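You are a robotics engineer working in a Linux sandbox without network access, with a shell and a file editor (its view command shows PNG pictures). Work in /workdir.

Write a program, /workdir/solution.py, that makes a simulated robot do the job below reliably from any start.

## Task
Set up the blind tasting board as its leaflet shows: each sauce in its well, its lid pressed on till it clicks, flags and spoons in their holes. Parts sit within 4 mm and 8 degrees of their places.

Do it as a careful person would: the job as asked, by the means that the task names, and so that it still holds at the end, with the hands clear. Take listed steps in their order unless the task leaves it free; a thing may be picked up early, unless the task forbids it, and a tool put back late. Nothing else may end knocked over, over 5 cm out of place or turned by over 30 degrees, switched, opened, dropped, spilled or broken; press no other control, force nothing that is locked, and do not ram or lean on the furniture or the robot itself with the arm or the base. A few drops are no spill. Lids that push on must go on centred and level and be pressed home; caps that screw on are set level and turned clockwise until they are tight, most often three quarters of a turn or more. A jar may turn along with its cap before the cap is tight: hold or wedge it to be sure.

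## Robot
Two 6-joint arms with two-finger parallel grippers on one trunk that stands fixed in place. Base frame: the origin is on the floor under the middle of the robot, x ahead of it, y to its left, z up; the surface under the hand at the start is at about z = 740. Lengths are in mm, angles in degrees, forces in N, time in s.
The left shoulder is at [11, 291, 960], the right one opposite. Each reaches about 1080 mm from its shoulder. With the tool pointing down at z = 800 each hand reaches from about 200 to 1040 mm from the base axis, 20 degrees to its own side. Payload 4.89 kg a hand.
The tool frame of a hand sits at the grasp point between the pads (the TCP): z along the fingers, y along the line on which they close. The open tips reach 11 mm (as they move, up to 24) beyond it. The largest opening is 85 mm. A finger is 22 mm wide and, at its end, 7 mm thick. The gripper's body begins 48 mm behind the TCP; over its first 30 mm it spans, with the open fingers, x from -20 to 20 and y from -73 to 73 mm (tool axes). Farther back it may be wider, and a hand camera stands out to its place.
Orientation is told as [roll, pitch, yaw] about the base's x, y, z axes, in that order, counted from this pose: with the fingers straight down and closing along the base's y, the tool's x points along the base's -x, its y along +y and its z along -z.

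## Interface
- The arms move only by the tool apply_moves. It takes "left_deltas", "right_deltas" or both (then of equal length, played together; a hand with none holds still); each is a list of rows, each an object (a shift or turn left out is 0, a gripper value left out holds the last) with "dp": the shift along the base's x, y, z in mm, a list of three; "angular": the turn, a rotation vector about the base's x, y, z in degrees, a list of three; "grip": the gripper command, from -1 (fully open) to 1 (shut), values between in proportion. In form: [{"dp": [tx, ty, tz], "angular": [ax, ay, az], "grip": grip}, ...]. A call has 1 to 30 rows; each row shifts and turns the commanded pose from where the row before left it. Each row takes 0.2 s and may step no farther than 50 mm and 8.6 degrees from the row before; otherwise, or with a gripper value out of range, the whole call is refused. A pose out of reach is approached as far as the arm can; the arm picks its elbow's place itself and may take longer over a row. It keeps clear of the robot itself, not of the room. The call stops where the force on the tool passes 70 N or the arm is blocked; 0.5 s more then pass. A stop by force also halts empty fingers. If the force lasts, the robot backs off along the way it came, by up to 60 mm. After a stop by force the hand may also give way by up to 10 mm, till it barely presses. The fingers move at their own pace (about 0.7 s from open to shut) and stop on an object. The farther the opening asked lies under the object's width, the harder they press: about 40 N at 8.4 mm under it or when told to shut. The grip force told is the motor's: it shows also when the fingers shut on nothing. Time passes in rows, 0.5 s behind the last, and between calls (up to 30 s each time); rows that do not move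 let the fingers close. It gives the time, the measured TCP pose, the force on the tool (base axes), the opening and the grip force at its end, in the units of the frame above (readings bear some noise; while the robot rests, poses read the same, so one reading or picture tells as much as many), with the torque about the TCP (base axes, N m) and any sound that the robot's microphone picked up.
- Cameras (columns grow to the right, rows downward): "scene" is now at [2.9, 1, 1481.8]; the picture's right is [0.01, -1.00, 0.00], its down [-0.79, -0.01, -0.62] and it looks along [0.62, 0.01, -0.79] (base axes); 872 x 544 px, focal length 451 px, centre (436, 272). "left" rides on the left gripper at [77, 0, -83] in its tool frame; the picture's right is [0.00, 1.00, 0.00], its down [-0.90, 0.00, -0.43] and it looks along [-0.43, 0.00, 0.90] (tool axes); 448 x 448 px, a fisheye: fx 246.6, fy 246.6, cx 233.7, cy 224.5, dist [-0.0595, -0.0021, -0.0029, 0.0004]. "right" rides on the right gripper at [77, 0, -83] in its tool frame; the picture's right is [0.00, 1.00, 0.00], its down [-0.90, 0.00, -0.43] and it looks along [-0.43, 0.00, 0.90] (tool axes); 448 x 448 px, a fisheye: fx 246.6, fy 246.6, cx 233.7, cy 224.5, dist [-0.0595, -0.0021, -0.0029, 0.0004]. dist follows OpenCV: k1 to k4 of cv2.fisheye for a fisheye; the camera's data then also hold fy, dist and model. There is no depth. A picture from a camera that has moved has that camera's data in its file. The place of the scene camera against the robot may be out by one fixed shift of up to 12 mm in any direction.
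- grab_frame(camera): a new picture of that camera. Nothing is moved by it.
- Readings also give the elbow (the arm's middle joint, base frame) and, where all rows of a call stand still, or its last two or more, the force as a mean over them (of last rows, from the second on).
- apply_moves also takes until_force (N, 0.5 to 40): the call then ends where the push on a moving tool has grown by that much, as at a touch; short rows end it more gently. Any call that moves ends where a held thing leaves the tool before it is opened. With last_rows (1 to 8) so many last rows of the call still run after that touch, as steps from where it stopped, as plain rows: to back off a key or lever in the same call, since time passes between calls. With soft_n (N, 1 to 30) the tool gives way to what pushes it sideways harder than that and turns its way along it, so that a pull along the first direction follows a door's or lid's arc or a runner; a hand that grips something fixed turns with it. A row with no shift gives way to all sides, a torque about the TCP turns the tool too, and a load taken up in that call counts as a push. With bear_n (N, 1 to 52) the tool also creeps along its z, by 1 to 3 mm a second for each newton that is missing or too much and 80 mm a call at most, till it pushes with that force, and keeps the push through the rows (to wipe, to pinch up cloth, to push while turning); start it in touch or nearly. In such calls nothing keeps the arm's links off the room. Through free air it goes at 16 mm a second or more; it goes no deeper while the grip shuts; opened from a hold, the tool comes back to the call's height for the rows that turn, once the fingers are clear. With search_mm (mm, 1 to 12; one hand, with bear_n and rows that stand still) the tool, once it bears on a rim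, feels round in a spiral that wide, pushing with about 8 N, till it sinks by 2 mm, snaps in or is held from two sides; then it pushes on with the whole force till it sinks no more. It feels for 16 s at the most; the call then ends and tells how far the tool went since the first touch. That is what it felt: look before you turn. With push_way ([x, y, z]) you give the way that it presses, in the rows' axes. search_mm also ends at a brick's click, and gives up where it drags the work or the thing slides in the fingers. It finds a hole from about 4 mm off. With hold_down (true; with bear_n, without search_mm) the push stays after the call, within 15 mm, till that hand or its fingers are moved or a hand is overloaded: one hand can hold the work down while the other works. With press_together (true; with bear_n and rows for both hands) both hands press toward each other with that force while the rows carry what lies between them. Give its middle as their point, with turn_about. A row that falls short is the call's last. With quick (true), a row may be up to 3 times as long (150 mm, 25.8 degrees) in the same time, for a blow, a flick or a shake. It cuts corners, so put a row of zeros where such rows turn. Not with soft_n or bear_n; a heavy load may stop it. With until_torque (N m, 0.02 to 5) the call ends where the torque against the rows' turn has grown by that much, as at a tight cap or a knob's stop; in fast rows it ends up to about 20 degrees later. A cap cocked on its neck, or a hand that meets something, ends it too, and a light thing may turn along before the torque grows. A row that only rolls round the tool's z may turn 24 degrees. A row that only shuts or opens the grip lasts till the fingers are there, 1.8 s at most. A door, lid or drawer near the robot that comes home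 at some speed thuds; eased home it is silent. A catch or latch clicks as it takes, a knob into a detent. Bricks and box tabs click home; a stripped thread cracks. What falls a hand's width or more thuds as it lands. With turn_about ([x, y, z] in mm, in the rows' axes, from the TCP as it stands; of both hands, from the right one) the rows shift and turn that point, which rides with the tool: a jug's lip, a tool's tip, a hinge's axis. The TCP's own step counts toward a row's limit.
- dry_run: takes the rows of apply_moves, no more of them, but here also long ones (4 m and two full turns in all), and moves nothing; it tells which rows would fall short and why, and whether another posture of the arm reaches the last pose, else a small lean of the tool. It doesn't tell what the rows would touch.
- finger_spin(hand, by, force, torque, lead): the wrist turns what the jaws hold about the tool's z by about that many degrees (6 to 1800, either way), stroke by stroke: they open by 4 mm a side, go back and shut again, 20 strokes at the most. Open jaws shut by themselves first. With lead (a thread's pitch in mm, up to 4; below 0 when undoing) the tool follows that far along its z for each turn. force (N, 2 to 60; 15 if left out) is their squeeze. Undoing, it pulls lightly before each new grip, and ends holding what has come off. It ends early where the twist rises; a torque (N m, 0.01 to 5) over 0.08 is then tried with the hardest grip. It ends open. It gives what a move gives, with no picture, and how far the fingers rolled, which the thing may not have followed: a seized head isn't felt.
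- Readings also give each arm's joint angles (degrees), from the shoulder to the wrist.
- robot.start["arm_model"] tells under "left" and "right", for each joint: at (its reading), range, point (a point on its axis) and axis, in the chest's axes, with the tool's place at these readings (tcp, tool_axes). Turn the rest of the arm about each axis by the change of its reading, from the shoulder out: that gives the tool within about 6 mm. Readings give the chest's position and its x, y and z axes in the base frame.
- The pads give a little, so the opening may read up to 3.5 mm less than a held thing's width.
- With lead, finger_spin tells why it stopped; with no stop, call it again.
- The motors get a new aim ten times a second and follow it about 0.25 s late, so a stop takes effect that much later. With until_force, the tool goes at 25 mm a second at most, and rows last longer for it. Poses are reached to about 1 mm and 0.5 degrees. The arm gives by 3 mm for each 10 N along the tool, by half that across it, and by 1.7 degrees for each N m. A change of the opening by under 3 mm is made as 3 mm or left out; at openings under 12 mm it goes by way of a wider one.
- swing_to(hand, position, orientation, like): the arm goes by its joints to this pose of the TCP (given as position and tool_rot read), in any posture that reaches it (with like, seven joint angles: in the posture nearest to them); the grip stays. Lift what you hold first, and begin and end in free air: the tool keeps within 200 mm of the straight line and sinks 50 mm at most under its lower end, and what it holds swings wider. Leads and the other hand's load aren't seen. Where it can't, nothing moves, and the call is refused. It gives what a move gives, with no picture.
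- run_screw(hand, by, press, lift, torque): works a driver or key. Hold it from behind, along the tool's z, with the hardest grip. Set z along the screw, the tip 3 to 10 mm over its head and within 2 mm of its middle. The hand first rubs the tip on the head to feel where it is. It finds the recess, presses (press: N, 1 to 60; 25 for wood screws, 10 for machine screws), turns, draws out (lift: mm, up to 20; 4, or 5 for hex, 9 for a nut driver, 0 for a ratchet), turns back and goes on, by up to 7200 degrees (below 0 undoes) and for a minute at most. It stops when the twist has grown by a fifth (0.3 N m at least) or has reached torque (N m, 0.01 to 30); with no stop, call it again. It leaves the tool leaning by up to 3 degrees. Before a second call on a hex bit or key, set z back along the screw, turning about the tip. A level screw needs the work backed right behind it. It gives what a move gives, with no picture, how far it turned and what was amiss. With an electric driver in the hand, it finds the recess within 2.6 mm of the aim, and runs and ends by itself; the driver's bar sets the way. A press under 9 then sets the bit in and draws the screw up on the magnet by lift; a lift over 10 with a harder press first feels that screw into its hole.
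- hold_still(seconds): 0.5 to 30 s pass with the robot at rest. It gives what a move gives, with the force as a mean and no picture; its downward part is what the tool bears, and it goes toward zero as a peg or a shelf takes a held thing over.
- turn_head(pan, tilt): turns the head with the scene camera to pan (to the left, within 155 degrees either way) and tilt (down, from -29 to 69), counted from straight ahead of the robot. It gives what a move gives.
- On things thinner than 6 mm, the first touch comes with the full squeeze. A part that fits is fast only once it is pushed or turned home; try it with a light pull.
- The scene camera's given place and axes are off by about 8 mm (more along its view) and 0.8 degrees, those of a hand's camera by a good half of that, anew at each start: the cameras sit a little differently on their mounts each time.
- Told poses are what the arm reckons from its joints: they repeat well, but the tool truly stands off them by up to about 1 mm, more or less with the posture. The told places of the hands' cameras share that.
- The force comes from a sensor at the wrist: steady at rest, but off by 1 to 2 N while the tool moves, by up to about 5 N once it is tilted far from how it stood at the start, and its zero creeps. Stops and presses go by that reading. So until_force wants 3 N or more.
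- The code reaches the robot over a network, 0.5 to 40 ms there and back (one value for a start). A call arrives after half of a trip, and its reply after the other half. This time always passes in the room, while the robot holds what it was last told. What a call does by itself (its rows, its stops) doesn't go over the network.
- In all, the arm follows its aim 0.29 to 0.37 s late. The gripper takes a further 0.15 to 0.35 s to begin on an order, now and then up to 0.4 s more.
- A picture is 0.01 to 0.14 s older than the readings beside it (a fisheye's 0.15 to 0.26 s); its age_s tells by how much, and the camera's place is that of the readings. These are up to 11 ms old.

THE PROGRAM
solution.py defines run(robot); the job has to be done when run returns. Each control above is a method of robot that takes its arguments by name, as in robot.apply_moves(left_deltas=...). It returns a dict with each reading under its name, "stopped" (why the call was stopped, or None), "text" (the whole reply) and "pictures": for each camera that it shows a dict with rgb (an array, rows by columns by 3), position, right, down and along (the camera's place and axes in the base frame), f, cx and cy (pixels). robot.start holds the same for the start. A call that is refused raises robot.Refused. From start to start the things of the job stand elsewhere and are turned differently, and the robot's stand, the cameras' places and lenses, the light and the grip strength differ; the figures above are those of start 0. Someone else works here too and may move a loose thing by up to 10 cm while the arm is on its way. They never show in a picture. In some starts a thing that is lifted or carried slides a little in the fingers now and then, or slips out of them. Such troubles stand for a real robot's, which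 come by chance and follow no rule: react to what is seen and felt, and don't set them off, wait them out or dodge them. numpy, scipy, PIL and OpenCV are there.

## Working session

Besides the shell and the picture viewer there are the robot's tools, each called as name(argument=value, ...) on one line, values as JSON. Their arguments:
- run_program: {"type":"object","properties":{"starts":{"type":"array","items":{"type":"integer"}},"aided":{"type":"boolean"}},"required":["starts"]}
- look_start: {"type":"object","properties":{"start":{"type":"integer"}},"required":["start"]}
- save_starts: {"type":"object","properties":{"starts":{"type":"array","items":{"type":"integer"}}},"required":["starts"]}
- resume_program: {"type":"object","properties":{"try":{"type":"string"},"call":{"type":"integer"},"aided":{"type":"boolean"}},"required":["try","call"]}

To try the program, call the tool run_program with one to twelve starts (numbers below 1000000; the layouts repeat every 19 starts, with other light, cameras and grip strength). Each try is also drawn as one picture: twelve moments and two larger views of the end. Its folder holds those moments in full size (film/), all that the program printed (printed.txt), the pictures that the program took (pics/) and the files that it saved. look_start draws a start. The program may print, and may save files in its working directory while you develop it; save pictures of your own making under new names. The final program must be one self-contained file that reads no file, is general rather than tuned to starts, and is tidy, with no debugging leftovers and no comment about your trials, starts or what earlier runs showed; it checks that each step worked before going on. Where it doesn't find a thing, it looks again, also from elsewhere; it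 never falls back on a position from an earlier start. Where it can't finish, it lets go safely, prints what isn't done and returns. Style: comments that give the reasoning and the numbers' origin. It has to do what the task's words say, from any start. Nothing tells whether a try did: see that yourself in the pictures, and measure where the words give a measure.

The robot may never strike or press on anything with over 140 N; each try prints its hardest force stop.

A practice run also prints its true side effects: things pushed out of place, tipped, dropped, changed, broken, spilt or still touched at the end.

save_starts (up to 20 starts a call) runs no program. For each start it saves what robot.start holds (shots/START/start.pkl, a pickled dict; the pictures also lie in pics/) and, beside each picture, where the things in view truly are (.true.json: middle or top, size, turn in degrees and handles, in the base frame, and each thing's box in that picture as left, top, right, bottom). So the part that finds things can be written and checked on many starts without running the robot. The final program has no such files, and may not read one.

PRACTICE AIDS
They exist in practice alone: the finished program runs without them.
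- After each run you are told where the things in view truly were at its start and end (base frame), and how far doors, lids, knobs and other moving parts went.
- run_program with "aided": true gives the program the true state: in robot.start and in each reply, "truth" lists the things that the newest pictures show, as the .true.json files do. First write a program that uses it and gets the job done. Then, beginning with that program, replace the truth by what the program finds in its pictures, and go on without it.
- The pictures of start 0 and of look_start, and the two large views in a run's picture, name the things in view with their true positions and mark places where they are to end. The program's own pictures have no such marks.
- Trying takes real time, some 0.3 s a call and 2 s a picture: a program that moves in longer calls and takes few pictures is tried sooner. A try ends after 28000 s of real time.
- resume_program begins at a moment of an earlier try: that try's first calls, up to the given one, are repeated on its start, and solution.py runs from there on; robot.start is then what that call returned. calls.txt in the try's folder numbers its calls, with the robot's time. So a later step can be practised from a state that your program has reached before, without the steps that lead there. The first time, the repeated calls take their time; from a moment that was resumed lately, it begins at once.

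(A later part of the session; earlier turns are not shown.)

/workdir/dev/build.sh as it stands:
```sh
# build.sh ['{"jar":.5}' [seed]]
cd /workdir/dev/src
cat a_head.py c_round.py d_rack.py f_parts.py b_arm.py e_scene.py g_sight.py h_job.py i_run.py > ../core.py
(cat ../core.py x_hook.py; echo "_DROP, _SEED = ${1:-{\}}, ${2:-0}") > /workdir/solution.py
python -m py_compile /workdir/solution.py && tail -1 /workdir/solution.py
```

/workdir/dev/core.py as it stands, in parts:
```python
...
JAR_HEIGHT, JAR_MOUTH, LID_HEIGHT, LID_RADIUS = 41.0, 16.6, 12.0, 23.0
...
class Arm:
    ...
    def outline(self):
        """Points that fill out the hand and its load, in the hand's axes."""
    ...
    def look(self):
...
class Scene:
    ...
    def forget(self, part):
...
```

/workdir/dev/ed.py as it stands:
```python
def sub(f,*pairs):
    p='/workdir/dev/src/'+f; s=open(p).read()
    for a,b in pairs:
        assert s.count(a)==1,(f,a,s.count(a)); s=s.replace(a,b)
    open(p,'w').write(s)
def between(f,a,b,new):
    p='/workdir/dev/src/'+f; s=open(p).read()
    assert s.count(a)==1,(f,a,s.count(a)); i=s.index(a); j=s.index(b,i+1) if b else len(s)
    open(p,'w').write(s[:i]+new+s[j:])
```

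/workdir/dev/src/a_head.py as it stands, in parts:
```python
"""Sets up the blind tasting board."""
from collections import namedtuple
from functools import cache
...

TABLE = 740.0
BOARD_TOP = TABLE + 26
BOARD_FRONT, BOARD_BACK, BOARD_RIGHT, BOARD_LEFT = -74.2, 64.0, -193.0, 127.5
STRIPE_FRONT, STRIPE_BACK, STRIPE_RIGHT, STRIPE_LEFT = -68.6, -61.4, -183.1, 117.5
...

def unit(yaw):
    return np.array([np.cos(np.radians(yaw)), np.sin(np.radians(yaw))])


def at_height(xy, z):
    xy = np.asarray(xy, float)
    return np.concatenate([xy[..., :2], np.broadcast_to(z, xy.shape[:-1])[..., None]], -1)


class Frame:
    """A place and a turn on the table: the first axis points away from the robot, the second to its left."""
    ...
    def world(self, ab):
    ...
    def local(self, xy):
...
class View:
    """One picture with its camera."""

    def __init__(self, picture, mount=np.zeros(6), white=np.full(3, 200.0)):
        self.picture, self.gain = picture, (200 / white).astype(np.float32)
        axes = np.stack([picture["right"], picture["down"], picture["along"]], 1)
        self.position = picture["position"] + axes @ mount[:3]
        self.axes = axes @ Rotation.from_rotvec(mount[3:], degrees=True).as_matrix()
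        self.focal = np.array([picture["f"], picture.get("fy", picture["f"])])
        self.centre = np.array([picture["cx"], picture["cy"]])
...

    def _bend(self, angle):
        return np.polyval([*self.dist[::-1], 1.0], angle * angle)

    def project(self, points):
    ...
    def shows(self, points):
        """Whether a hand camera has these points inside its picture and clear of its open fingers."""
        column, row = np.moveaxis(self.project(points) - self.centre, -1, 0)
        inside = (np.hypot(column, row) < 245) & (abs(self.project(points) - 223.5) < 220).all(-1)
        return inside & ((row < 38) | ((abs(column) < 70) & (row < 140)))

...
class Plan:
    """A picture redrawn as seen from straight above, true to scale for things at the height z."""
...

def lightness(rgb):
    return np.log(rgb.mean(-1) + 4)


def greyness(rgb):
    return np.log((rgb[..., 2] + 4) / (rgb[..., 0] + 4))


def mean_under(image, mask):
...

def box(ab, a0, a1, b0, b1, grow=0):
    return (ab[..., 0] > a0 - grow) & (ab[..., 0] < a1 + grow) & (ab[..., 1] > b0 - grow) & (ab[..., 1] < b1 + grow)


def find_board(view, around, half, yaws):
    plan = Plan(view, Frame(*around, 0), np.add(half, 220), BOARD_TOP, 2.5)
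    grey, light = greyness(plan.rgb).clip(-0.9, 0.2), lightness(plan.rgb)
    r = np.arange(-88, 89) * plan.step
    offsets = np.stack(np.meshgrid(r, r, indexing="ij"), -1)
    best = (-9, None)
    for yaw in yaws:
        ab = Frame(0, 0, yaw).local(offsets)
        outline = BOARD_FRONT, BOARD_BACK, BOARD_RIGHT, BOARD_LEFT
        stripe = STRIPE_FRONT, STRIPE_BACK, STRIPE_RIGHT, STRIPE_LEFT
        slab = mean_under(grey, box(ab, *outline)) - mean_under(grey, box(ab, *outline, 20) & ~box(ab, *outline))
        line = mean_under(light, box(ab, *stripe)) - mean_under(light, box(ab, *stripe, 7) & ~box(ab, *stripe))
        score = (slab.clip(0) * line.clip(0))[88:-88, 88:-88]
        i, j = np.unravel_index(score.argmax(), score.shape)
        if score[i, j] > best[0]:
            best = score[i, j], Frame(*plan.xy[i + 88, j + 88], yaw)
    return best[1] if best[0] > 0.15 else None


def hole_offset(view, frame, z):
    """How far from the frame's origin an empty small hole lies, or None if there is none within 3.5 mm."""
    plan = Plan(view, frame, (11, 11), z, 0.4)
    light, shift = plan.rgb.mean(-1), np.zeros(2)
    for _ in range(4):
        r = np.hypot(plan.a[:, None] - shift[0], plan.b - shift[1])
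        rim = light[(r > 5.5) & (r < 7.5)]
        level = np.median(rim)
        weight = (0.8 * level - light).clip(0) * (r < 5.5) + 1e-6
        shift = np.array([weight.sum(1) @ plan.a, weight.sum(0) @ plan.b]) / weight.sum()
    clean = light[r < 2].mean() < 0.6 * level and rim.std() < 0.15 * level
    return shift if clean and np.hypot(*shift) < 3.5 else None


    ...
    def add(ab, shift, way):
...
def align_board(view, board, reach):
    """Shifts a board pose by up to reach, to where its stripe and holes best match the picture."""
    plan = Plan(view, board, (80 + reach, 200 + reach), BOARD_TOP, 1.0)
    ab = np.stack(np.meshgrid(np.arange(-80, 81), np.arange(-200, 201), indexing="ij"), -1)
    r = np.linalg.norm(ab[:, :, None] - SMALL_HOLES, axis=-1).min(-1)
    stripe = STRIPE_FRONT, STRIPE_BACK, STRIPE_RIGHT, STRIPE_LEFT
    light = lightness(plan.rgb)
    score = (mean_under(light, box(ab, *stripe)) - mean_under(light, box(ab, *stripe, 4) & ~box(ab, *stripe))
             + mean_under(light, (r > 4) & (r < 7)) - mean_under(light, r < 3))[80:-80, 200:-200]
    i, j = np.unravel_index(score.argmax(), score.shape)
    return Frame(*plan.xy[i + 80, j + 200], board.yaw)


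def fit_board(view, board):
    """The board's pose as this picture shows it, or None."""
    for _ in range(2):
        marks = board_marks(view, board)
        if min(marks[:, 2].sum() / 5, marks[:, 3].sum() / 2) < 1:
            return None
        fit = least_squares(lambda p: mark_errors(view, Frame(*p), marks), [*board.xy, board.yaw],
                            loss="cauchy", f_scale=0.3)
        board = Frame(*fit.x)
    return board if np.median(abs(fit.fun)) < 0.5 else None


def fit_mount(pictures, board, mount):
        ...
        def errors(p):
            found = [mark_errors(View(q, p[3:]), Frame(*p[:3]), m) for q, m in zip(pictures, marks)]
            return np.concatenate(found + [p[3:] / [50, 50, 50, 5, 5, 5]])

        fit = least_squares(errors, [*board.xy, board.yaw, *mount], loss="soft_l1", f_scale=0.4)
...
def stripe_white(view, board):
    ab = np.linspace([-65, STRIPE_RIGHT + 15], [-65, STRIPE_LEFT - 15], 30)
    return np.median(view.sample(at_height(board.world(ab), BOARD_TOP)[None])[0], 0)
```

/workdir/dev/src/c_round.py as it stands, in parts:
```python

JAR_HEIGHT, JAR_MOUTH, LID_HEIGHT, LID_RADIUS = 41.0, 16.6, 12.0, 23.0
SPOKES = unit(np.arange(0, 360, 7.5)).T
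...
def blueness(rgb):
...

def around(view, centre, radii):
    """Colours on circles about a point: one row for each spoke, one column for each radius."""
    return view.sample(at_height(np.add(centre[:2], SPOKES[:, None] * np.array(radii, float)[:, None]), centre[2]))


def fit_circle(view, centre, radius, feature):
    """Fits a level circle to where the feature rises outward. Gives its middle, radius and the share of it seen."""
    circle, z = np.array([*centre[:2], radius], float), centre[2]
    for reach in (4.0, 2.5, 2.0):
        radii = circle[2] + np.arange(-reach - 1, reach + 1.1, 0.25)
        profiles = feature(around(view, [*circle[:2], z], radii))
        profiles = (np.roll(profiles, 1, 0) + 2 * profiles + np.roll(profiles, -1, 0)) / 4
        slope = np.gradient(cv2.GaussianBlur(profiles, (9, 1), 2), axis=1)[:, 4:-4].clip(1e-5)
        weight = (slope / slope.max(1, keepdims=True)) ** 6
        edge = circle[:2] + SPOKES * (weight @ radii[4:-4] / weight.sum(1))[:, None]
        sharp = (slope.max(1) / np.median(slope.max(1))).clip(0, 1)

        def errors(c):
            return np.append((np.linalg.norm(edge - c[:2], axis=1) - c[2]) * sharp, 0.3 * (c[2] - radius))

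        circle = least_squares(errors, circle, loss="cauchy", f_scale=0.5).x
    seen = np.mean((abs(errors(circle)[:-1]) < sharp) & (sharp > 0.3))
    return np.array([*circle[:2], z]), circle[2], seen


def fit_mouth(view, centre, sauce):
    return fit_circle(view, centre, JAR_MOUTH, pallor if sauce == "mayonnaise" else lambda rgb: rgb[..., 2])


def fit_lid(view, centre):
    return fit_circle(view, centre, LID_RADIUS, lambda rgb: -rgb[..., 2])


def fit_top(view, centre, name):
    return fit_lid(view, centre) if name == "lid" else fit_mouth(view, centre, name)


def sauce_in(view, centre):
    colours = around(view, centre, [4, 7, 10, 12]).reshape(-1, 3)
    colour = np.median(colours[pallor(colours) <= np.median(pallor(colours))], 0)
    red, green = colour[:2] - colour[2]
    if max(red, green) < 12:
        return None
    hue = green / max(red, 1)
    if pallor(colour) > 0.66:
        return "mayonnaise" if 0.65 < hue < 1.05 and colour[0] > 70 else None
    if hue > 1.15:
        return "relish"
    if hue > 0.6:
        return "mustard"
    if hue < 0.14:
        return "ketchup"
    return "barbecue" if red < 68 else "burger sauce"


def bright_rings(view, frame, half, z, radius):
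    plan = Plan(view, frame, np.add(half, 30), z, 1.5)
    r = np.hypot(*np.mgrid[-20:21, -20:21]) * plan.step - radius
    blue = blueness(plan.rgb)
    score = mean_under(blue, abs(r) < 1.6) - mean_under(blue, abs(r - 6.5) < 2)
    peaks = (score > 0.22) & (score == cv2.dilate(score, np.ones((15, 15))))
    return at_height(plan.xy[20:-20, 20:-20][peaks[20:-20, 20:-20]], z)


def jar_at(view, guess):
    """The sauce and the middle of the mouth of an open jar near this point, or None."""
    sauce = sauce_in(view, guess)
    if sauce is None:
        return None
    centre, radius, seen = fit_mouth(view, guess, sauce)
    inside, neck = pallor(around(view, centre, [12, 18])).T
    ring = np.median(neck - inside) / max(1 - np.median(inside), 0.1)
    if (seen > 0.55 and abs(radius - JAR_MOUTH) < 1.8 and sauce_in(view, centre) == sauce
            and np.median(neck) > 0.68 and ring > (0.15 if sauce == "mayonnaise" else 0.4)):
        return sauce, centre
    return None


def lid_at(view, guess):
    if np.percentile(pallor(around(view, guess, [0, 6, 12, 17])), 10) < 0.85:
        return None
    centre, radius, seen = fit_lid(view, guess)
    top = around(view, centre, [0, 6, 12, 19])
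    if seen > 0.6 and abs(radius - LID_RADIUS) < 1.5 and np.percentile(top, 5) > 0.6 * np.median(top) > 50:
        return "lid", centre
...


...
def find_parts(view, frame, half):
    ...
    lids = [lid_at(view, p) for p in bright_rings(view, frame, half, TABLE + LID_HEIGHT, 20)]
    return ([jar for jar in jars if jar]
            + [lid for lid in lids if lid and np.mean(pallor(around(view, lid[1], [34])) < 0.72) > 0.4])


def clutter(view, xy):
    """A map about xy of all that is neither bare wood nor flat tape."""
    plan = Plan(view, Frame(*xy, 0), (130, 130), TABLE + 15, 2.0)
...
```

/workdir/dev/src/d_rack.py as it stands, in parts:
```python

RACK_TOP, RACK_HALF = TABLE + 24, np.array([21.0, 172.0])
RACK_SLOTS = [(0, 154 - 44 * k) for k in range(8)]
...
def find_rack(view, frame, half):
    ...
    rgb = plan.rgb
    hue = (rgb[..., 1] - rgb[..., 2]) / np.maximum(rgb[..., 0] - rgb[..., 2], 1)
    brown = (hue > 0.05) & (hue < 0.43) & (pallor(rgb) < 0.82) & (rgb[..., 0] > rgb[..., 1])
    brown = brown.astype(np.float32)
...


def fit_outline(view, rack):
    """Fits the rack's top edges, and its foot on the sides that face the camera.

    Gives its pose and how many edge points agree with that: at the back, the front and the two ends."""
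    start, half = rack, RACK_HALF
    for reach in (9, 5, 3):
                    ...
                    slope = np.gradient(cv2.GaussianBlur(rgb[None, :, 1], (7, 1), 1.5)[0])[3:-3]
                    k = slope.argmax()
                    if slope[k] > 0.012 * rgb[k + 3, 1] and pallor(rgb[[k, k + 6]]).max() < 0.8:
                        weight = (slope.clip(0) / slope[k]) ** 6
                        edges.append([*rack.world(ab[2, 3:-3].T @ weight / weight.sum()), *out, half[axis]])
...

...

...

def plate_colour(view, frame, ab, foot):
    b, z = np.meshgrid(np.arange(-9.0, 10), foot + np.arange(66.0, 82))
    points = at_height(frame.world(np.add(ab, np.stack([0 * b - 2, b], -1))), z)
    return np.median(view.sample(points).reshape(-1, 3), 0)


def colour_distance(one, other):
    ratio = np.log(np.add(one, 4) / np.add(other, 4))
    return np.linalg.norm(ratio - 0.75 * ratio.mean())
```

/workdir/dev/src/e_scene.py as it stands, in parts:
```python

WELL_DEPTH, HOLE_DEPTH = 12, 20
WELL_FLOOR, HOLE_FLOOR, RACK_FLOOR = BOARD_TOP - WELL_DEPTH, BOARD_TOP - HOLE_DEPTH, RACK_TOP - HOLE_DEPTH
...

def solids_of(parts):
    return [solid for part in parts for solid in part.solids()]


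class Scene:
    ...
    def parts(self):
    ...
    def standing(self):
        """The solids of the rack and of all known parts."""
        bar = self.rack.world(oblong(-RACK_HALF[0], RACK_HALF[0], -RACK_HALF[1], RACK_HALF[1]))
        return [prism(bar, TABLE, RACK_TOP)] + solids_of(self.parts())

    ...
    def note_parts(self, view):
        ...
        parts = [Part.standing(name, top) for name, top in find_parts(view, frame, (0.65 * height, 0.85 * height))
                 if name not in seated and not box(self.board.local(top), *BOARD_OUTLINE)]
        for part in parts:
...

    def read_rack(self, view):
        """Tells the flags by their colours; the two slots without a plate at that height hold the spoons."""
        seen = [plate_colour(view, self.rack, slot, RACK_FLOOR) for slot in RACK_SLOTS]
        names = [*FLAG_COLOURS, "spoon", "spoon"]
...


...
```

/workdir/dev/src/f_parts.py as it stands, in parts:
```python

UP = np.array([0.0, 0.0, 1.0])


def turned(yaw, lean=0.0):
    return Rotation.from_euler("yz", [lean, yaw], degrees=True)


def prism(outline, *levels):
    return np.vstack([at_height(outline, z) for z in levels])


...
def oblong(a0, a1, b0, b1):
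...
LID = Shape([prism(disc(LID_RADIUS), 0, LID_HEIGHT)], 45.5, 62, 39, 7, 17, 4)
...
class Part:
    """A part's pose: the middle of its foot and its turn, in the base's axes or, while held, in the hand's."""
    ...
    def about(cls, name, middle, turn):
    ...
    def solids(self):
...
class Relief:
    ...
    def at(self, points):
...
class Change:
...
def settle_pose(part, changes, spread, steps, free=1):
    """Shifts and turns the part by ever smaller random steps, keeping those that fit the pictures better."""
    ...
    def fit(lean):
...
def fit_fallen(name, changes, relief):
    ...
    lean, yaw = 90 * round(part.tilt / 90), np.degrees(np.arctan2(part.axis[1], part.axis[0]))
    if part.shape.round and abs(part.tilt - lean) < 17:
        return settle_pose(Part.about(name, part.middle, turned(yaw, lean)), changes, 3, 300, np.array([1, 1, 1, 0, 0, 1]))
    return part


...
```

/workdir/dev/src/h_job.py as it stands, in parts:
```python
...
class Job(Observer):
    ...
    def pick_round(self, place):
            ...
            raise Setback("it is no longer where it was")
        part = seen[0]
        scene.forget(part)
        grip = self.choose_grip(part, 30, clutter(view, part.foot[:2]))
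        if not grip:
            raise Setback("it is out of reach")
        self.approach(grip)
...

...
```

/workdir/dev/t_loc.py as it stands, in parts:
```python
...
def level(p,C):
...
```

```bash
cd /workdir/dev; cat > e7.py <<'E'
from ed import *
sub('f_parts.py',('''    if part.shape.round and abs(part.tilt - lean) < 17:
        return settle_pose(Part.about(name, part.middle, turned(yaw, lean)), changes, 3, 300, np.array([1, 1, 1, 0, 0, 1]))
    return part
''','''    level = settle_pose(Part.about(name, part.middle, turned(yaw, lean)), changes, 3, 300, np.array([1, 1, 1, 0, 0, 1]))
    lies_flat = part.shape is LID and abs(level.middle[2] - LID_HEIGHT / 2 - relief.at(level.middle)) < 5
    return level if part.shape.round and abs(part.tilt - lean) < (30 if lies_flat else 17) else part
'''))
sub('h_job.py',('''        part = seen[0]
        scene.forget(part)
''','''        part = seen[0]
        scene.forget(part)
        for either in self.arms:
            either.backdrop.solids.extend(part.solids())
'''))
E
python e7.py; bash build.sh '{"jar":0.15,"lid":0.15,"stick":0.3}' 11; python t_drag.py '022_start41' | head; python t_drag.py '021_start3[125]' | grep -B1 drag; python t_loc.py '022_start31' round | head -3; rm -f ../runs/019*/log.pkl ../runs/020*/log.pkl
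```

```text
_DROP, _SEED = {"jar":0.15,"lid":0.15,"stick":0.3}, 11
022_start41 1309 purple [400.3 -52.4 769.9] 0
   drag False
022_start41 1351 purple [400.  -52.4 770. ] 0
   drag False
022_start41 1381 purple [400.2 -52.4 770. ] 0
   drag False
022_start41 1424 purple [400.3 -52.4 769.8] 0
   drag False
022_start41 1465 purple [400.5 -52.5 769.5] 0
    drag [11.5 27.7  0. ] [-15.    0.  -90.1]
021_start31 1019 black [546.   59.6 742.3] 0
    drag [ -20.4 -153.7    0. ] [-0.  -5.  -0.1]
--
021_start32 804 white [514.3  27.3 756.2] 0
    drag [-27.7  11.5   0. ] [0. 0. 0.]
--
021_start35 940 black [528.9 129.  742.8] 0
    drag [  -0.2 -180.     0. ] [ 0.   5.  -0.1]
02231 365 relish | old [469.2   5.2 786.7] t0 a13317 | new [469.2   5.2 786.7] t0 a13317 | T ([469.0, 5.0, 786.0], 0, 114.0)
02231 490 lid | old [413.   95.4 775.2] t26 a10073 | new [413.1  95.7 773.9] t0 a9663 | T ([490.0, 344.0, 746.0], 0, -58.0)
02231 522 lid | old [413.2  95.6 775.5] t26 a10071 | new [413.3  95.5 773.3] t0 a9712 | T ([490.0, 344.0, 746.0], 0, -58.0)Traceback (most recent call last):
  File "/workdir/dev/t_loc.py", line 25, in <module>
    print(run[:3]+run[9:],e['n'],e['name'],'| old',s(old),'| new',s(p),'| T',truth(e,p or old),flush=True)
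    ~~~~~^^^^^^^^^^^^^^^^^^^^^^^^^^^^^^^^^^^^^^^^^^^^^^^^^^^^^^^^^^^^^^^^^^^^^^^^^^^^^^^^^^^^^^^^^^^^^^^^^
BrokenPipeError: [Errno 32] Broken pipe
Exception ignored on flushing sys.stdout:
BrokenPipeError: [Errno 32] Broken pipe
```

```bash
cd /workdir/dev; cp -r src src_before_comments; cat > c1.py <<'E'
from ed import *
between('a_head.py','"""Sets up the blind','from collections','''"""Sets up the blind tasting board as its leaflet shows: six jars, their lids, six flags and two spoons, in that order.

All is found with the hand cameras, which are first calibrated against the board itself. Each part is taken, felt
home in its place, and checked there. A part that slips away is found again by what has changed in the pictures, and
is taken up however it lies. Lengths are in mm, angles in degrees and forces in N.
"""
''')
between('a_head.py','TABLE = 740.0','def unit(','''
# ---- The things' measures ----
# Places and order are the leaflet's. Sizes are measured on the things themselves, in close pictures and by touch.

TABLE = 740.0

# The board's frame has its origin between the two middle wells, a away from the robot and b to its left.
# Outlines are given as front, back, right and left. The white stripe marks the front edge.
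BOARD_TOP = TABLE + 26
BOARD_OUTLINE = -74.2, 64.0, -193.0, 127.5
STRIPE = STRIPE_FRONT, STRIPE_BACK, STRIPE_RIGHT, STRIPE_LEFT = -68.6, -61.4, -183.1, 117.5
WELLS = {"ketchup": (32, -92), "mustard": (32, 0), "barbecue": (32, 92),
         "mayonnaise": (-32, -92), "burger sauce": (-32, 0), "relish": (-32, 92)}
FLAG_HOLES = {"white": (32, -135), "blue": (32, -43), "pink": (32, 49),
              "teal": (-32, -135), "black": (-32, -43), "purple": (-32, 49)}
SPOON_HOLES = [(32, -175), (-32, -175)]
SMALL_HOLES = np.array(list(FLAG_HOLES.values()) + SPOON_HOLES, float)

# The rack is a brown bar that holds the flags and spoons ("sticks") in a row of eight holes, 44 mm apart.
RACK_TOP, RACK_HALF = TABLE + 24, np.array([21.0, 172.0])
RACK_SLOTS = [(0, 154 - 44 * k) for k in range(8)]

WELL_DEPTH, HOLE_DEPTH = 12, 20
WELL_FLOOR, HOLE_FLOOR, RACK_FLOOR = BOARD_TOP - WELL_DEPTH, BOARD_TOP - HOLE_DEPTH, RACK_TOP - HOLE_DEPTH
JAR_HEIGHT, LID_HEIGHT = 41.0, 12.0
JAR_MOUTH, LID_RADIUS = 16.6, 23.0  # radii: the sauce's edge inside the pale neck, and the lid's top
LID_ON_JAR = WELL_FLOOR + 45.5  # the top of a lid that has clicked home

# Colours are RGB, scaled so that the board's stripe is 200 in each channel, whatever the light and the camera.
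FLAG_COLOURS = {"white": (118, 112, 108), "blue": (48, 59, 98), "pink": (98, 52, 65),
                "teal": (31, 73, 70), "black": (30, 27, 27), "purple": (74, 50, 83)}
NO_FLAG = (100, 82, 66)  # the table's wood, seen past a spoon's handle


# ---- Geometry and pictures ----

''')
sub('a_head.py',
('''def at_height(xy, z):''','''UP = np.array([0.0, 0.0, 1.0])
SPOKES = unit(np.arange(0, 360, 7.5)).T


def turned(yaw, lean=0.0):
    return Rotation.from_euler("yz", [lean, yaw], degrees=True)


def at_height(xy, z):'''),
('''    """One picture with its camera."""''','''    """One picture with its camera, corrected by a shift and a turn of its mount and by its white balance."""'''),
('''    def _bend(self, angle):
''','''    def _bend(self, angle):
        """The factor by which OpenCV's fisheye model stretches this angle from the axis."""
'''),
('''        """Whether a hand camera has these points inside its picture and clear of its open fingers."""
''','''        """Whether a hand camera has these points inside its picture and clear of its open fingers."""
        # The 448 px picture is lit within a circle; the fingers fill its lower part but for a gap between them.
'''),
('''def lightness(rgb):
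    return np.log(rgb.mean(-1) + 4)


def greyness(rgb):
    return np.log((rgb[..., 2] + 4) / (rgb[..., 0] + 4))
''','''# Ratios of colours hold in shade as in light. The small terms added keep the grain of dark pixels out of them.

def lightness(rgb):
    return np.log(rgb.mean(-1) + 4)


def greyness(rgb):
    """Near 0 for the grey board, well below that for wood."""
    return np.log((rgb[..., 2] + 4) / (rgb[..., 0] + 4))


def pallor(rgb):
    """Near 1 for white and grey, near 0 for a strong colour."""
    return (rgb.min(-1) + 4) / (rgb.max(-1) + 4)


def hue(rgb):
    """0 for red, about a half for wood, 1 for yellow and more for green."""
    return (rgb[..., 1] - rgb[..., 2]) / np.maximum(rgb[..., 0] - rgb[..., 2], 1)
'''),
('''def box(ab, a0, a1, b0, b1, grow=0):
    return (ab[..., 0] > a0 - grow) & (ab[..., 0] < a1 + grow) & (ab[..., 1] > b0 - grow) & (ab[..., 1] < b1 + grow)


def find_board(view, around, half, yaws):
''','''def box(ab, outline, grow=0):
    return ((ab > np.subtract(outline[::2], grow)) & (ab < np.add(outline[1::2], grow))).all(-1)


def stands_out(image, ab, outline, rim):
    """For each spot of the image, by how much an outline laid there exceeds the rim about it."""
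    return mean_under(image, box(ab, outline)) - mean_under(image, box(ab, outline, rim) & ~box(ab, outline))


# ---- Finding the board ----

def find_board(view, around, half, yaws):
    """The board's rough pose: a slab that is greyer than the table, with a light stripe. None if there is none."""
    # The template reaches 220 mm (88 cells) from the board's origin, which takes in its farthest corner.
'''),
('''        outline = BOARD_FRONT, BOARD_BACK, BOARD_RIGHT, BOARD_LEFT
        stripe = STRIPE_FRONT, STRIPE_BACK, STRIPE_RIGHT, STRIPE_LEFT
        slab = mean_under(grey, box(ab, *outline)) - mean_under(grey, box(ab, *outline, 20) & ~box(ab, *outline))
        line = mean_under(light, box(ab, *stripe)) - mean_under(light, box(ab, *stripe, 7) & ~box(ab, *stripe))
''','''        slab, line = stands_out(grey, ab, BOARD_OUTLINE, 20), stands_out(light, ab, STRIPE, 7)
'''),
('''    light, shift = plan.rgb.mean(-1), np.zeros(2)
    for _ in range(4):
''','''    light, shift = plan.rgb.mean(-1), np.zeros(2)
    for _ in range(4):  # a hole is some 7 mm wide: move to the middle of what is darker than the ring about it
'''),
('''    stripe = STRIPE_FRONT, STRIPE_BACK, STRIPE_RIGHT, STRIPE_LEFT
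    light = lightness(plan.rgb)
    score = (mean_under(light, box(ab, *stripe)) - mean_under(light, box(ab, *stripe, 4) & ~box(ab, *stripe))
             + mean_under(light, (r > 4) & (r < 7)) - mean_under(light, r < 3))[80:-80, 200:-200]
''','''    light = lightness(plan.rgb)
    holes = mean_under(light, (r > 4) & (r < 7)) - mean_under(light, r < 3)
    score = (stands_out(light, ab, STRIPE, 4) + holes)[80:-80, 200:-200]
'''),
('''        if min(marks[:, 2].sum() / 5, marks[:, 3].sum() / 2) < 1:
''','''        if marks[:, 2].sum() < 5 or marks[:, 3].sum() < 2:  # too few to fix it along a and b with one to spare
'''),
('''    return board if np.median(abs(fit.fun)) < 0.5 else None''','''    return board if np.median(abs(fit.fun)) < 0.5 else None  # half a millimetre is about a pixel'''),
('''            return np.concatenate(found + [p[3:] / [50, 50, 50, 5, 5, 5]])
''','''            return np.concatenate(found + [p[3:] / [50, 50, 50, 5, 5, 5]])  # a weak pull to the told mount
'''),
('''    ab = np.linspace([-65, STRIPE_RIGHT + 15], [-65, STRIPE_LEFT - 15], 30)
''','''    middle = (STRIPE_FRONT + STRIPE_BACK) / 2
    ab = np.linspace([middle, STRIPE_RIGHT + 15], [middle, STRIPE_LEFT - 15], 30)
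'''))
# round parts
between('c_round.py','JAR_HEIGHT, JAR_MOUTH','def around(','# ---- Finding jars and lids ----\n\n')
sub('c_round.py',
('''        weight = (slope / slope.max(1, keepdims=True)) ** 6
''','''        weight = (slope / slope.max(1, keepdims=True)) ** 6  # a soft maximum, finer than the sampling
'''),
('''def fit_mouth(view, centre, sauce):
    return fit_circle(view, centre, JAR_MOUTH, pallor if sauce == "mayonnaise" else lambda rgb: rgb[..., 2])


def fit_lid(view, centre):
    return fit_circle(view, centre, LID_RADIUS, lambda rgb: -rgb[..., 2])


def fit_top(view, centre, name):
    return fit_lid(view, centre) if name == "lid" else fit_mouth(view, centre, name)


def sauce_in(view, centre):
''','''def fit_top(view, centre, name):
    """Fits a lid's edge or a jar's mouth. White plastic has more blue than wood or any sauce but mayonnaise."""
    if name == "lid":
        return fit_circle(view, centre, LID_RADIUS, lambda rgb: -rgb[..., 2])
    return fit_circle(view, centre, JAR_MOUTH, pallor if name == "mayonnaise" else lambda rgb: rgb[..., 2])


def sauce_in(view, centre):
    """The sauce that shows about this point, or None. The limits lie midway between the sauces' own colours."""
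'''),
('''<= np.median(pallor(colours))], 0)
''','''<= np.median(pallor(colours))], 0)  # the paler half may be glare
'''),
('''    hue = green / max(red, 1)
    if pallor(colour) > 0.66:
        return "mayonnaise" if 0.65 < hue < 1.05 and colour[0] > 70 else None
    if hue > 1.15:
        return "relish"
    if hue > 0.6:
        return "mustard"
    if hue < 0.14:
''','''    if pallor(colour) > 0.66:
        return "mayonnaise" if 0.65 < hue(colour) < 1.05 and colour[0] > 70 else None
    if hue(colour) > 1.15:
        return "relish"
    if hue(colour) > 0.6:
        return "mustard"
    if hue(colour) < 0.14:
'''),
('''def bright_rings(view, frame, half, z, radius):
''','''def bright_rings(view, frame, half, z, radius):
    """The middles of white rings of that radius at that height: the spots that are worth a closer look."""
'''),
('blue = blueness(plan.rgb)','blue = np.log(plan.rgb[..., 2] + 10)'),
('fit_mouth(view, guess, sauce)','fit_top(view, guess, sauce)'),
('''def lid_at(view, guess):
''','''def lid_at(view, guess):
    """"lid" and the middle of an evenly white disc of a lid's size near this point, or None."""
'''.replace('""""lid" and the middle','"""The name and the middle')),
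('fit_lid(view, guess)','fit_top(view, guess, "lid")'),
('''    return ([jar for jar in jars if jar]
''','''    # A white disc counts only with wood about it, which leaves out the print on the leaflets.
    return ([jar for jar in jars if jar]
'''),
('''    """A map about xy of all that is neither bare wood nor flat tape."""''','''    """A map about xy, 2 mm a cell, of all that is neither bare wood nor the narrow black tape on the table."""'''),
('''    hue = (rgb[..., 1] - rgb[..., 2]) / np.maximum(rgb[..., 0] - rgb[..., 2], 1)
    wood = (hue > 0.42) & (hue < 0.72) &''','''    wood = (hue(rgb) > 0.42) & (hue(rgb) < 0.72) &'''))
# rack
between('d_rack.py','RACK_TOP, RACK_HALF =','def fit_outline','''# ---- Finding the rack ----

def find_rack(view, frame, half):
    """The rack's rough pose: a bar that is redder and darker than the table. None if there is none."""
    # The template reaches 200 mm (80 cells) from the rack's middle.
    plan = Plan(view, frame, np.add(half, 200), RACK_TOP - 12, 2.5)
    rgb = plan.rgb
    brown = (hue(rgb) > 0.05) & (hue(rgb) < 0.43) & (pallor(rgb) < 0.82) & (rgb[..., 0] > rgb[..., 1])
    features = brown.astype(np.float32), -np.log(rgb[..., 1] + 4)
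    offsets = np.moveaxis(np.mgrid[-80:81, -80:81], 0, -1) * plan.step
    best = (0.0, None)
    for yaw in range(-36, 37, 2):
        ab = Frame(0, 0, yaw).local(offsets)
        redder, darker = (stands_out(feature, ab, RACK_OUTLINE, 12).clip(0) for feature in features)
        score = (redder * darker)[80:-80, 80:-80]
        i, j = np.unravel_index(score.argmax(), score.shape)
        if score[i, j] > best[0]:
            best = score[i, j], Frame(*plan.xy[i + 80, j + 80], frame.yaw + yaw)
    return best[1] if best[0] > 0.06 else None


''')
sub('a_head.py',('RACK_TOP, RACK_HALF = TABLE + 24, np.array([21.0, 172.0])','RACK_TOP, RACK_OUTLINE = TABLE + 24, (-21.0, 21.0, -172.0, 172.0)'))
sub('d_rack.py',('start, half = rack, RACK_HALF','start, half = rack, RACK_OUTLINE[1::2]'),
('''                    k = slope.argmax()
''','''                    k = slope.argmax()
                    # A step from brown to wood; white and grey belong to a flag, a spoon or a lid.
'''),
('''def plate_colour(view, frame, ab, foot):
    b, z = np.meshgrid(np.arange(-9.0, 10), foot + np.arange(66.0, 82))
    points = at_height(frame.world(np.add(ab, np.stack([0 * b - 2, b], -1))), z)
''','''def plate_colour(view, rack, slot):
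    """The colour where a flag in this slot would have the middle of its plate's front."""
    b, z = np.meshgrid(np.arange(-9.0, 10), RACK_FLOOR + np.arange(66.0, 82))
    points = at_height(rack.world(np.add(slot, np.stack([0 * b - 2, b], -1))), z)
'''),
('''def colour_distance(one, other):
''','''def colour_distance(one, other):
    """Brightness counts for a quarter only, as it goes with the light that falls on the plate."""
'''))
sub('e_scene.py',('plate_colour(view, self.rack, slot, RACK_FLOOR)','plate_colour(view, self.rack, slot)'),
('''        bar = self.rack.world(oblong(-RACK_HALF[0], RACK_HALF[0], -RACK_HALF[1], RACK_HALF[1]))
        return [prism(bar, TABLE, RACK_TOP)] + solids_of(self.parts())''','''        return [prism(self.rack.world(oblong(*RACK_OUTLINE)), TABLE, RACK_TOP)] + solids_of(self.parts())'''),
('box(self.board.local(top), *BOARD_OUTLINE)','box(self.board.local(top), BOARD_OUTLINE)'))
between('e_scene.py','WELL_DEPTH, HOLE_DEPTH','def solids_of','# ---- What is known of the scene ----\n\n')
between('f_parts.py','UP = np.array','def prism','# ---- The parts as solids ----\n\n')
E
python c1.py && bash build.sh && python t_rack.py find | tail -3
```

```text
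_DROP, _SEED = {}, 0
022_start37 [ 1.28 12.81  0.04] [ 0.29 -0.5  -0.31]
022_start40 [ 0.31 -0.9   0.  ] [ 0.02 -0.25  0.02]
022_start41 [ 2.18 -6.48 -0.98] [ 0.75  0.75 -0.4 ]
```

```bash
cd /workdir/dev; wc -l src/*.py; cat src/a_head.py
```

```text
  301 src/a_head.py
  181 src/b_arm.py
  113 src/c_round.py
   73 src/d_rack.py
  127 src/e_scene.py
  292 src/f_parts.py
  185 src/g_sight.py
  239 src/h_job.py
  274 src/i_run.py
   38 src/x_collect.py
   73 src/x_hook.py
   28 src/x_reach.py
 1924 total
"""Sets up the blind tasting board as its leaflet shows: six jars, their lids, six flags and two spoons, in that order.

All is found with the hand cameras, which are first calibrated against the board itself. Each part is taken, felt
home in its place, and checked there. A part that slips away is found again by what has changed in the pictures, and
is taken up however it lies. Lengths are in mm, angles in degrees and forces in N.
"""
from collections import namedtuple
from functools import cache

import cv2
import numpy as np
from scipy import ndimage
from scipy.optimize import least_squares, linear_sum_assignment
from scipy.spatial import KDTree
from scipy.spatial.transform import Rotation


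# ---- The things' measures ----
# Places and order are the leaflet's. Sizes are measured on the things themselves, in close pictures and by touch.

TABLE = 740.0

# The board's frame has its origin between the two middle wells, a away from the robot and b to its left.
# Outlines are given as front, back, right and left. The white stripe marks the front edge.
BOARD_TOP = TABLE + 26
BOARD_OUTLINE = -74.2, 64.0, -193.0, 127.5
STRIPE = STRIPE_FRONT, STRIPE_BACK, STRIPE_RIGHT, STRIPE_LEFT = -68.6, -61.4, -183.1, 117.5
WELLS = {"ketchup": (32, -92), "mustard": (32, 0), "barbecue": (32, 92),
         "mayonnaise": (-32, -92), "burger sauce": (-32, 0), "relish": (-32, 92)}
FLAG_HOLES = {"white": (32, -135), "blue": (32, -43), "pink": (32, 49),
              "teal": (-32, -135), "black": (-32, -43), "purple": (-32, 49)}
SPOON_HOLES = [(32, -175), (-32, -175)]
SMALL_HOLES = np.array(list(FLAG_HOLES.values()) + SPOON_HOLES, float)

# The rack is a brown bar that holds the flags and spoons ("sticks") in a row of eight holes, 44 mm apart.
RACK_TOP, RACK_OUTLINE = TABLE + 24, (-21.0, 21.0, -172.0, 172.0)
RACK_SLOTS = [(0, 154 - 44 * k) for k in range(8)]

WELL_DEPTH, HOLE_DEPTH = 12, 20
WELL_FLOOR, HOLE_FLOOR, RACK_FLOOR = BOARD_TOP - WELL_DEPTH, BOARD_TOP - HOLE_DEPTH, RACK_TOP - HOLE_DEPTH
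JAR_HEIGHT, LID_HEIGHT = 41.0, 12.0
JAR_MOUTH, LID_RADIUS = 16.6, 23.0  # radii: the sauce's edge inside the pale neck, and the lid's top
LID_ON_JAR = WELL_FLOOR + 45.5  # the top of a lid that has clicked home

# Colours are RGB, scaled so that the board's stripe is 200 in each channel, whatever the light and the camera.
FLAG_COLOURS = {"white": (118, 112, 108), "blue": (48, 59, 98), "pink": (98, 52, 65),
                "teal": (31, 73, 70), "black": (30, 27, 27), "purple": (74, 50, 83)}
NO_FLAG = (100, 82, 66)  # the table's wood, seen past a spoon's handle


# ---- Geometry and pictures ----

def unit(yaw):
    return np.array([np.cos(np.radians(yaw)), np.sin(np.radians(yaw))])


UP = np.array([0.0, 0.0, 1.0])
SPOKES = unit(np.arange(0, 360, 7.5)).T


def turned(yaw, lean=0.0):
    return Rotation.from_euler("yz", [lean, yaw], degrees=True)


def at_height(xy, z):
    xy = np.asarray(xy, float)
    return np.concatenate([xy[..., :2], np.broadcast_to(z, xy.shape[:-1])[..., None]], -1)


class Frame:
    """A place and a turn on the table: the first axis points away from the robot, the second to its left."""

    def __init__(self, x, y, yaw):
        self.xy, self.yaw = np.array([x, y], float), float(yaw)
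        self.axes = np.array([unit(yaw), unit(yaw + 90)])

    def world(self, ab):
        return self.xy + np.asarray(ab, float) @ self.axes

    def local(self, xy):
        return (np.asarray(xy, float)[..., :2] - self.xy) @ self.axes.T


class View:
    """One picture with its camera, corrected by a shift and a turn of its mount and by its white balance."""

    def __init__(self, picture, mount=np.zeros(6), white=np.full(3, 200.0)):
        self.picture, self.gain = picture, (200 / white).astype(np.float32)
        axes = np.stack([picture["right"], picture["down"], picture["along"]], 1)
        self.position = picture["position"] + axes @ mount[:3]
        self.axes = axes @ Rotation.from_rotvec(mount[3:], degrees=True).as_matrix()
        self.focal = np.array([picture["f"], picture.get("fy", picture["f"])])
        self.centre = np.array([picture["cx"], picture["cy"]])
        self.dist = picture["dist"] if picture.get("model") == "fisheye" else None

    def _bend(self, angle):
        """The factor by which OpenCV's fisheye model stretches this angle from the axis."""
        return np.polyval([*self.dist[::-1], 1.0], angle * angle)

    def project(self, points):
        p = (np.asarray(points, float) - self.position) @ self.axes
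        if self.dist is None:
            return self.centre + self.focal * p[..., :2] / np.maximum(p[..., 2:], 1e-6)
        r = np.maximum(np.hypot(p[..., 0], p[..., 1]), 1e-9)
        angle = np.minimum(np.arctan2(r, p[..., 2]), 1.5)
        return self.centre + self.focal * p[..., :2] * (angle * self._bend(angle) / r)[..., None]

    def on_level(self, uv, z):
        """The points at the height z that these pixels look at."""
        m = (np.asarray(uv, float) - self.centre) / self.focal
        if self.dist is None:
            ray = at_height(m, 1.0)
        else:
            bent = np.maximum(np.hypot(m[..., 0], m[..., 1]), 1e-9)
            angle = bent
            for _ in range(8):
                angle = bent / self._bend(angle)
            ray = at_height(m * (np.sin(angle) / bent)[..., None], np.cos(angle))
        ray = ray @ self.axes.T
        return self.position + ray * ((z - self.position[2]) / ray[..., 2])[..., None]

    def shows(self, points):
        """Whether a hand camera has these points inside its picture and clear of its open fingers."""
        # The 448 px picture is lit within a circle; the fingers fill its lower part but for a gap between them.
        column, row = np.moveaxis(self.project(points) - self.centre, -1, 0)
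        inside = (np.hypot(column, row) < 245) & (abs(self.project(points) - 223.5) < 220).all(-1)
        return inside & ((row < 38) | ((abs(column) < 70) & (row < 140)))

    def sample(self, points):
        uv = self.project(points).astype(np.float32)
        return cv2.remap(self.picture["rgb"] * self.gain, uv[..., 0], uv[..., 1], cv2.INTER_CUBIC).clip(0)


class Plan:
    """A picture redrawn as seen from straight above, true to scale for things at the height z."""

    def __init__(self, view, frame, half, z, step):
        self.frame, self.step = frame, step
        self.a, self.b = (step * np.arange(-int(h / step), int(h / step) + 1) for h in half)
        self.xy = frame.world(np.stack(np.meshgrid(self.a, self.b, indexing="ij"), -1))
        self.rgb = view.sample(at_height(self.xy, z))


# Ratios of colours hold in shade as in light. The small terms added keep the grain of dark pixels out of them.

def lightness(rgb):
    return np.log(rgb.mean(-1) + 4)


def greyness(rgb):
    """Near 0 for the grey board, well below that for wood."""
    return np.log((rgb[..., 2] + 4) / (rgb[..., 0] + 4))


def pallor(rgb):
    """Near 1 for white and grey, near 0 for a strong colour."""
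    return (rgb.min(-1) + 4) / (rgb.max(-1) + 4)


def hue(rgb):
    """0 for red, about a half for wood, 1 for yellow and more for green."""
    return (rgb[..., 1] - rgb[..., 2]) / np.maximum(rgb[..., 0] - rgb[..., 2], 1)


def mean_under(image, mask):
    return cv2.filter2D(image, -1, mask.astype(np.float32) / mask.sum(), borderType=cv2.BORDER_REPLICATE)


def box(ab, outline, grow=0):
    return ((ab > np.subtract(outline[::2], grow)) & (ab < np.add(outline[1::2], grow))).all(-1)


def stands_out(image, ab, outline, rim):
    """For each spot of the image, by how much an outline laid there exceeds the rim about it."""
    return mean_under(image, box(ab, outline)) - mean_under(image, box(ab, outline, rim) & ~box(ab, outline))


# ---- Finding the board ----

def find_board(view, around, half, yaws):
    """The board's rough pose: a slab that is greyer than the table, with a light stripe. None if there is none."""
    # The template reaches 220 mm (88 cells) from the board's origin, which takes in its farthest corner.
    plan = Plan(view, Frame(*around, 0), np.add(half, 220), BOARD_TOP, 2.5)
    grey, light = greyness(plan.rgb).clip(-0.9, 0.2), lightness(plan.rgb)
    r = np.arange(-88, 89) * plan.step
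    offsets = np.stack(np.meshgrid(r, r, indexing="ij"), -1)
    best = (-9, None)
    for yaw in yaws:
        ab = Frame(0, 0, yaw).local(offsets)
        slab, line = stands_out(grey, ab, BOARD_OUTLINE, 20), stands_out(light, ab, STRIPE, 7)
        score = (slab.clip(0) * line.clip(0))[88:-88, 88:-88]
        i, j = np.unravel_index(score.argmax(), score.shape)
        if score[i, j] > best[0]:
            best = score[i, j], Frame(*plan.xy[i + 88, j + 88], yaw)
    return best[1] if best[0] > 0.15 else None


def hole_offset(view, frame, z):
    """How far from the frame's origin an empty small hole lies, or None if there is none within 3.5 mm."""
    plan = Plan(view, frame, (11, 11), z, 0.4)
    light, shift = plan.rgb.mean(-1), np.zeros(2)
    for _ in range(4):  # a hole is some 7 mm wide: move to the middle of what is darker than the ring about it
        r = np.hypot(plan.a[:, None] - shift[0], plan.b - shift[1])
        rim = light[(r > 5.5) & (r < 7.5)]
        level = np.median(rim)
        weight = (0.8 * level - light).clip(0) * (r < 5.5) + 1e-6
        shift = np.array([weight.sum(1) @ plan.a, weight.sum(0) @ plan.b]) / weight.sum()
    clean = light[r < 2].mean() < 0.6 * level and rim.std() < 0.15 * level
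    return shift if clean and np.hypot(*shift) < 3.5 else None


def board_marks(view, board):
    """Finds the small holes and points of the stripe within 3 mm of where this board pose has them.

    Each row gives the mark's place on the board, the direction in which it is sharp, and its pixel."""
    step, marks = 0.4, []

    def add(ab, shift, way):
        marks.append([*ab, *way, *view.project(at_height(board.world(np.add(ab, shift)), BOARD_TOP))])

    def patch(ab, half):
        plan = Plan(view, Frame(*board.world(ab), board.yaw), half, BOARD_TOP, step)
        return plan.rgb.mean(-1), plan.a, plan.b

    for hole in SMALL_HOLES:
        shift = hole_offset(view, Frame(*board.world(hole), board.yaw), BOARD_TOP)
        if shift is not None:
            add(hole, shift, (1, 0))
            add(hole, shift, (0, 1))

    def crossing(profile, along, rising):
        """Where the profile steps between grey and white, if that step is clean."""
        slope = np.gradient(cv2.GaussianBlur(profile[None], (0, 0), 1.5)[0]) * (1 if rising else -1)
        k = slope[5:-5].argmax() + 5
        if slope[k] < 0.04 * profile.max() or not 5 < k < len(slope) - 6:
            return None
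        weight = slope[k - 4:k + 5].clip(0) ** 2
        return weight @ along[k - 4:k + 5] / weight.sum()

    middle, width = (STRIPE_FRONT + STRIPE_BACK) / 2, STRIPE_BACK - STRIPE_FRONT
    for b in np.linspace(STRIPE_RIGHT + 10, STRIPE_LEFT - 10, 12):
        light, a, _ = patch((middle, b), (9, 5))
        edges = [crossing(light.mean(1), a, rising) for rising in (True, False)]
        if None not in edges and abs(edges[1] - edges[0] - width) < 1.2:
            add((middle, b), (np.mean(edges), 0), (1, 0))
    for end, rising in ((STRIPE_RIGHT, True), (STRIPE_LEFT, False)):
        light, _, b = patch((middle, end), (1.5, 6))
        edge = crossing(light.mean(0), b, rising)
        if edge is not None:
            add((middle, end), (0, edge), (0, 1))
    return np.array(marks).reshape(-1, 6)


def mark_errors(view, board, marks):
    seen = board.local(view.on_level(marks[:, 4:], BOARD_TOP))
    return ((seen - marks[:, :2]) * marks[:, 2:4]).sum(1)


def align_board(view, board, reach):
    """Shifts a board pose by up to reach, to where its stripe and holes best match the picture."""
    plan = Plan(view, board, (80 + reach, 200 + reach), BOARD_TOP, 1.0)
    ab = np.stack(np.meshgrid(np.arange(-80, 81), np.arange(-200, 201), indexing="ij"), -1)
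    r = np.linalg.norm(ab[:, :, None] - SMALL_HOLES, axis=-1).min(-1)
    light = lightness(plan.rgb)
    holes = mean_under(light, (r > 4) & (r < 7)) - mean_under(light, r < 3)
    score = (stands_out(light, ab, STRIPE, 4) + holes)[80:-80, 200:-200]
    i, j = np.unravel_index(score.argmax(), score.shape)
    return Frame(*plan.xy[i + 80, j + 200], board.yaw)


def fit_board(view, board):
    """The board's pose as this picture shows it, or None."""
    for _ in range(2):
        marks = board_marks(view, board)
        if marks[:, 2].sum() < 5 or marks[:, 3].sum() < 2:  # too few to fix it along a and b with one to spare
            return None
        fit = least_squares(lambda p: mark_errors(view, Frame(*p), marks), [*board.xy, board.yaw],
                            loss="cauchy", f_scale=0.3)
        board = Frame(*fit.x)
    return board if np.median(abs(fit.fun)) < 0.5 else None  # half a millimetre is about a pixel


def fit_mount(pictures, board, mount):
    """How a hand camera truly sits: the correction under which all its pictures show the same board."""
    for _ in range(3):
        views = [View(p, mount) for p in pictures]
        marks = [board_marks(v, align_board(v, board, 25)) for v in views]

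        def errors(p):
            found = [mark_errors(View(q, p[3:]), Frame(*p[:3]), m) for q, m in zip(pictures, marks)]
            return np.concatenate(found + [p[3:] / [50, 50, 50, 5, 5, 5]])  # a weak pull to the told mount

        fit = least_squares(errors, [*board.xy, board.yaw, *mount], loss="soft_l1", f_scale=0.4)
        board, mount = Frame(*fit.x[:3]), fit.x[3:]
    return (mount, board) if len(fit.fun) > 60 and np.median(abs(fit.fun)) < 0.4 else None


def stripe_white(view, board):
    middle = (STRIPE_FRONT + STRIPE_BACK) / 2
    ab = np.linspace([middle, STRIPE_RIGHT + 15], [middle, STRIPE_LEFT - 15], 30)
    return np.median(view.sample(at_height(board.world(ab), BOARD_TOP)[None])[0], 0)
```

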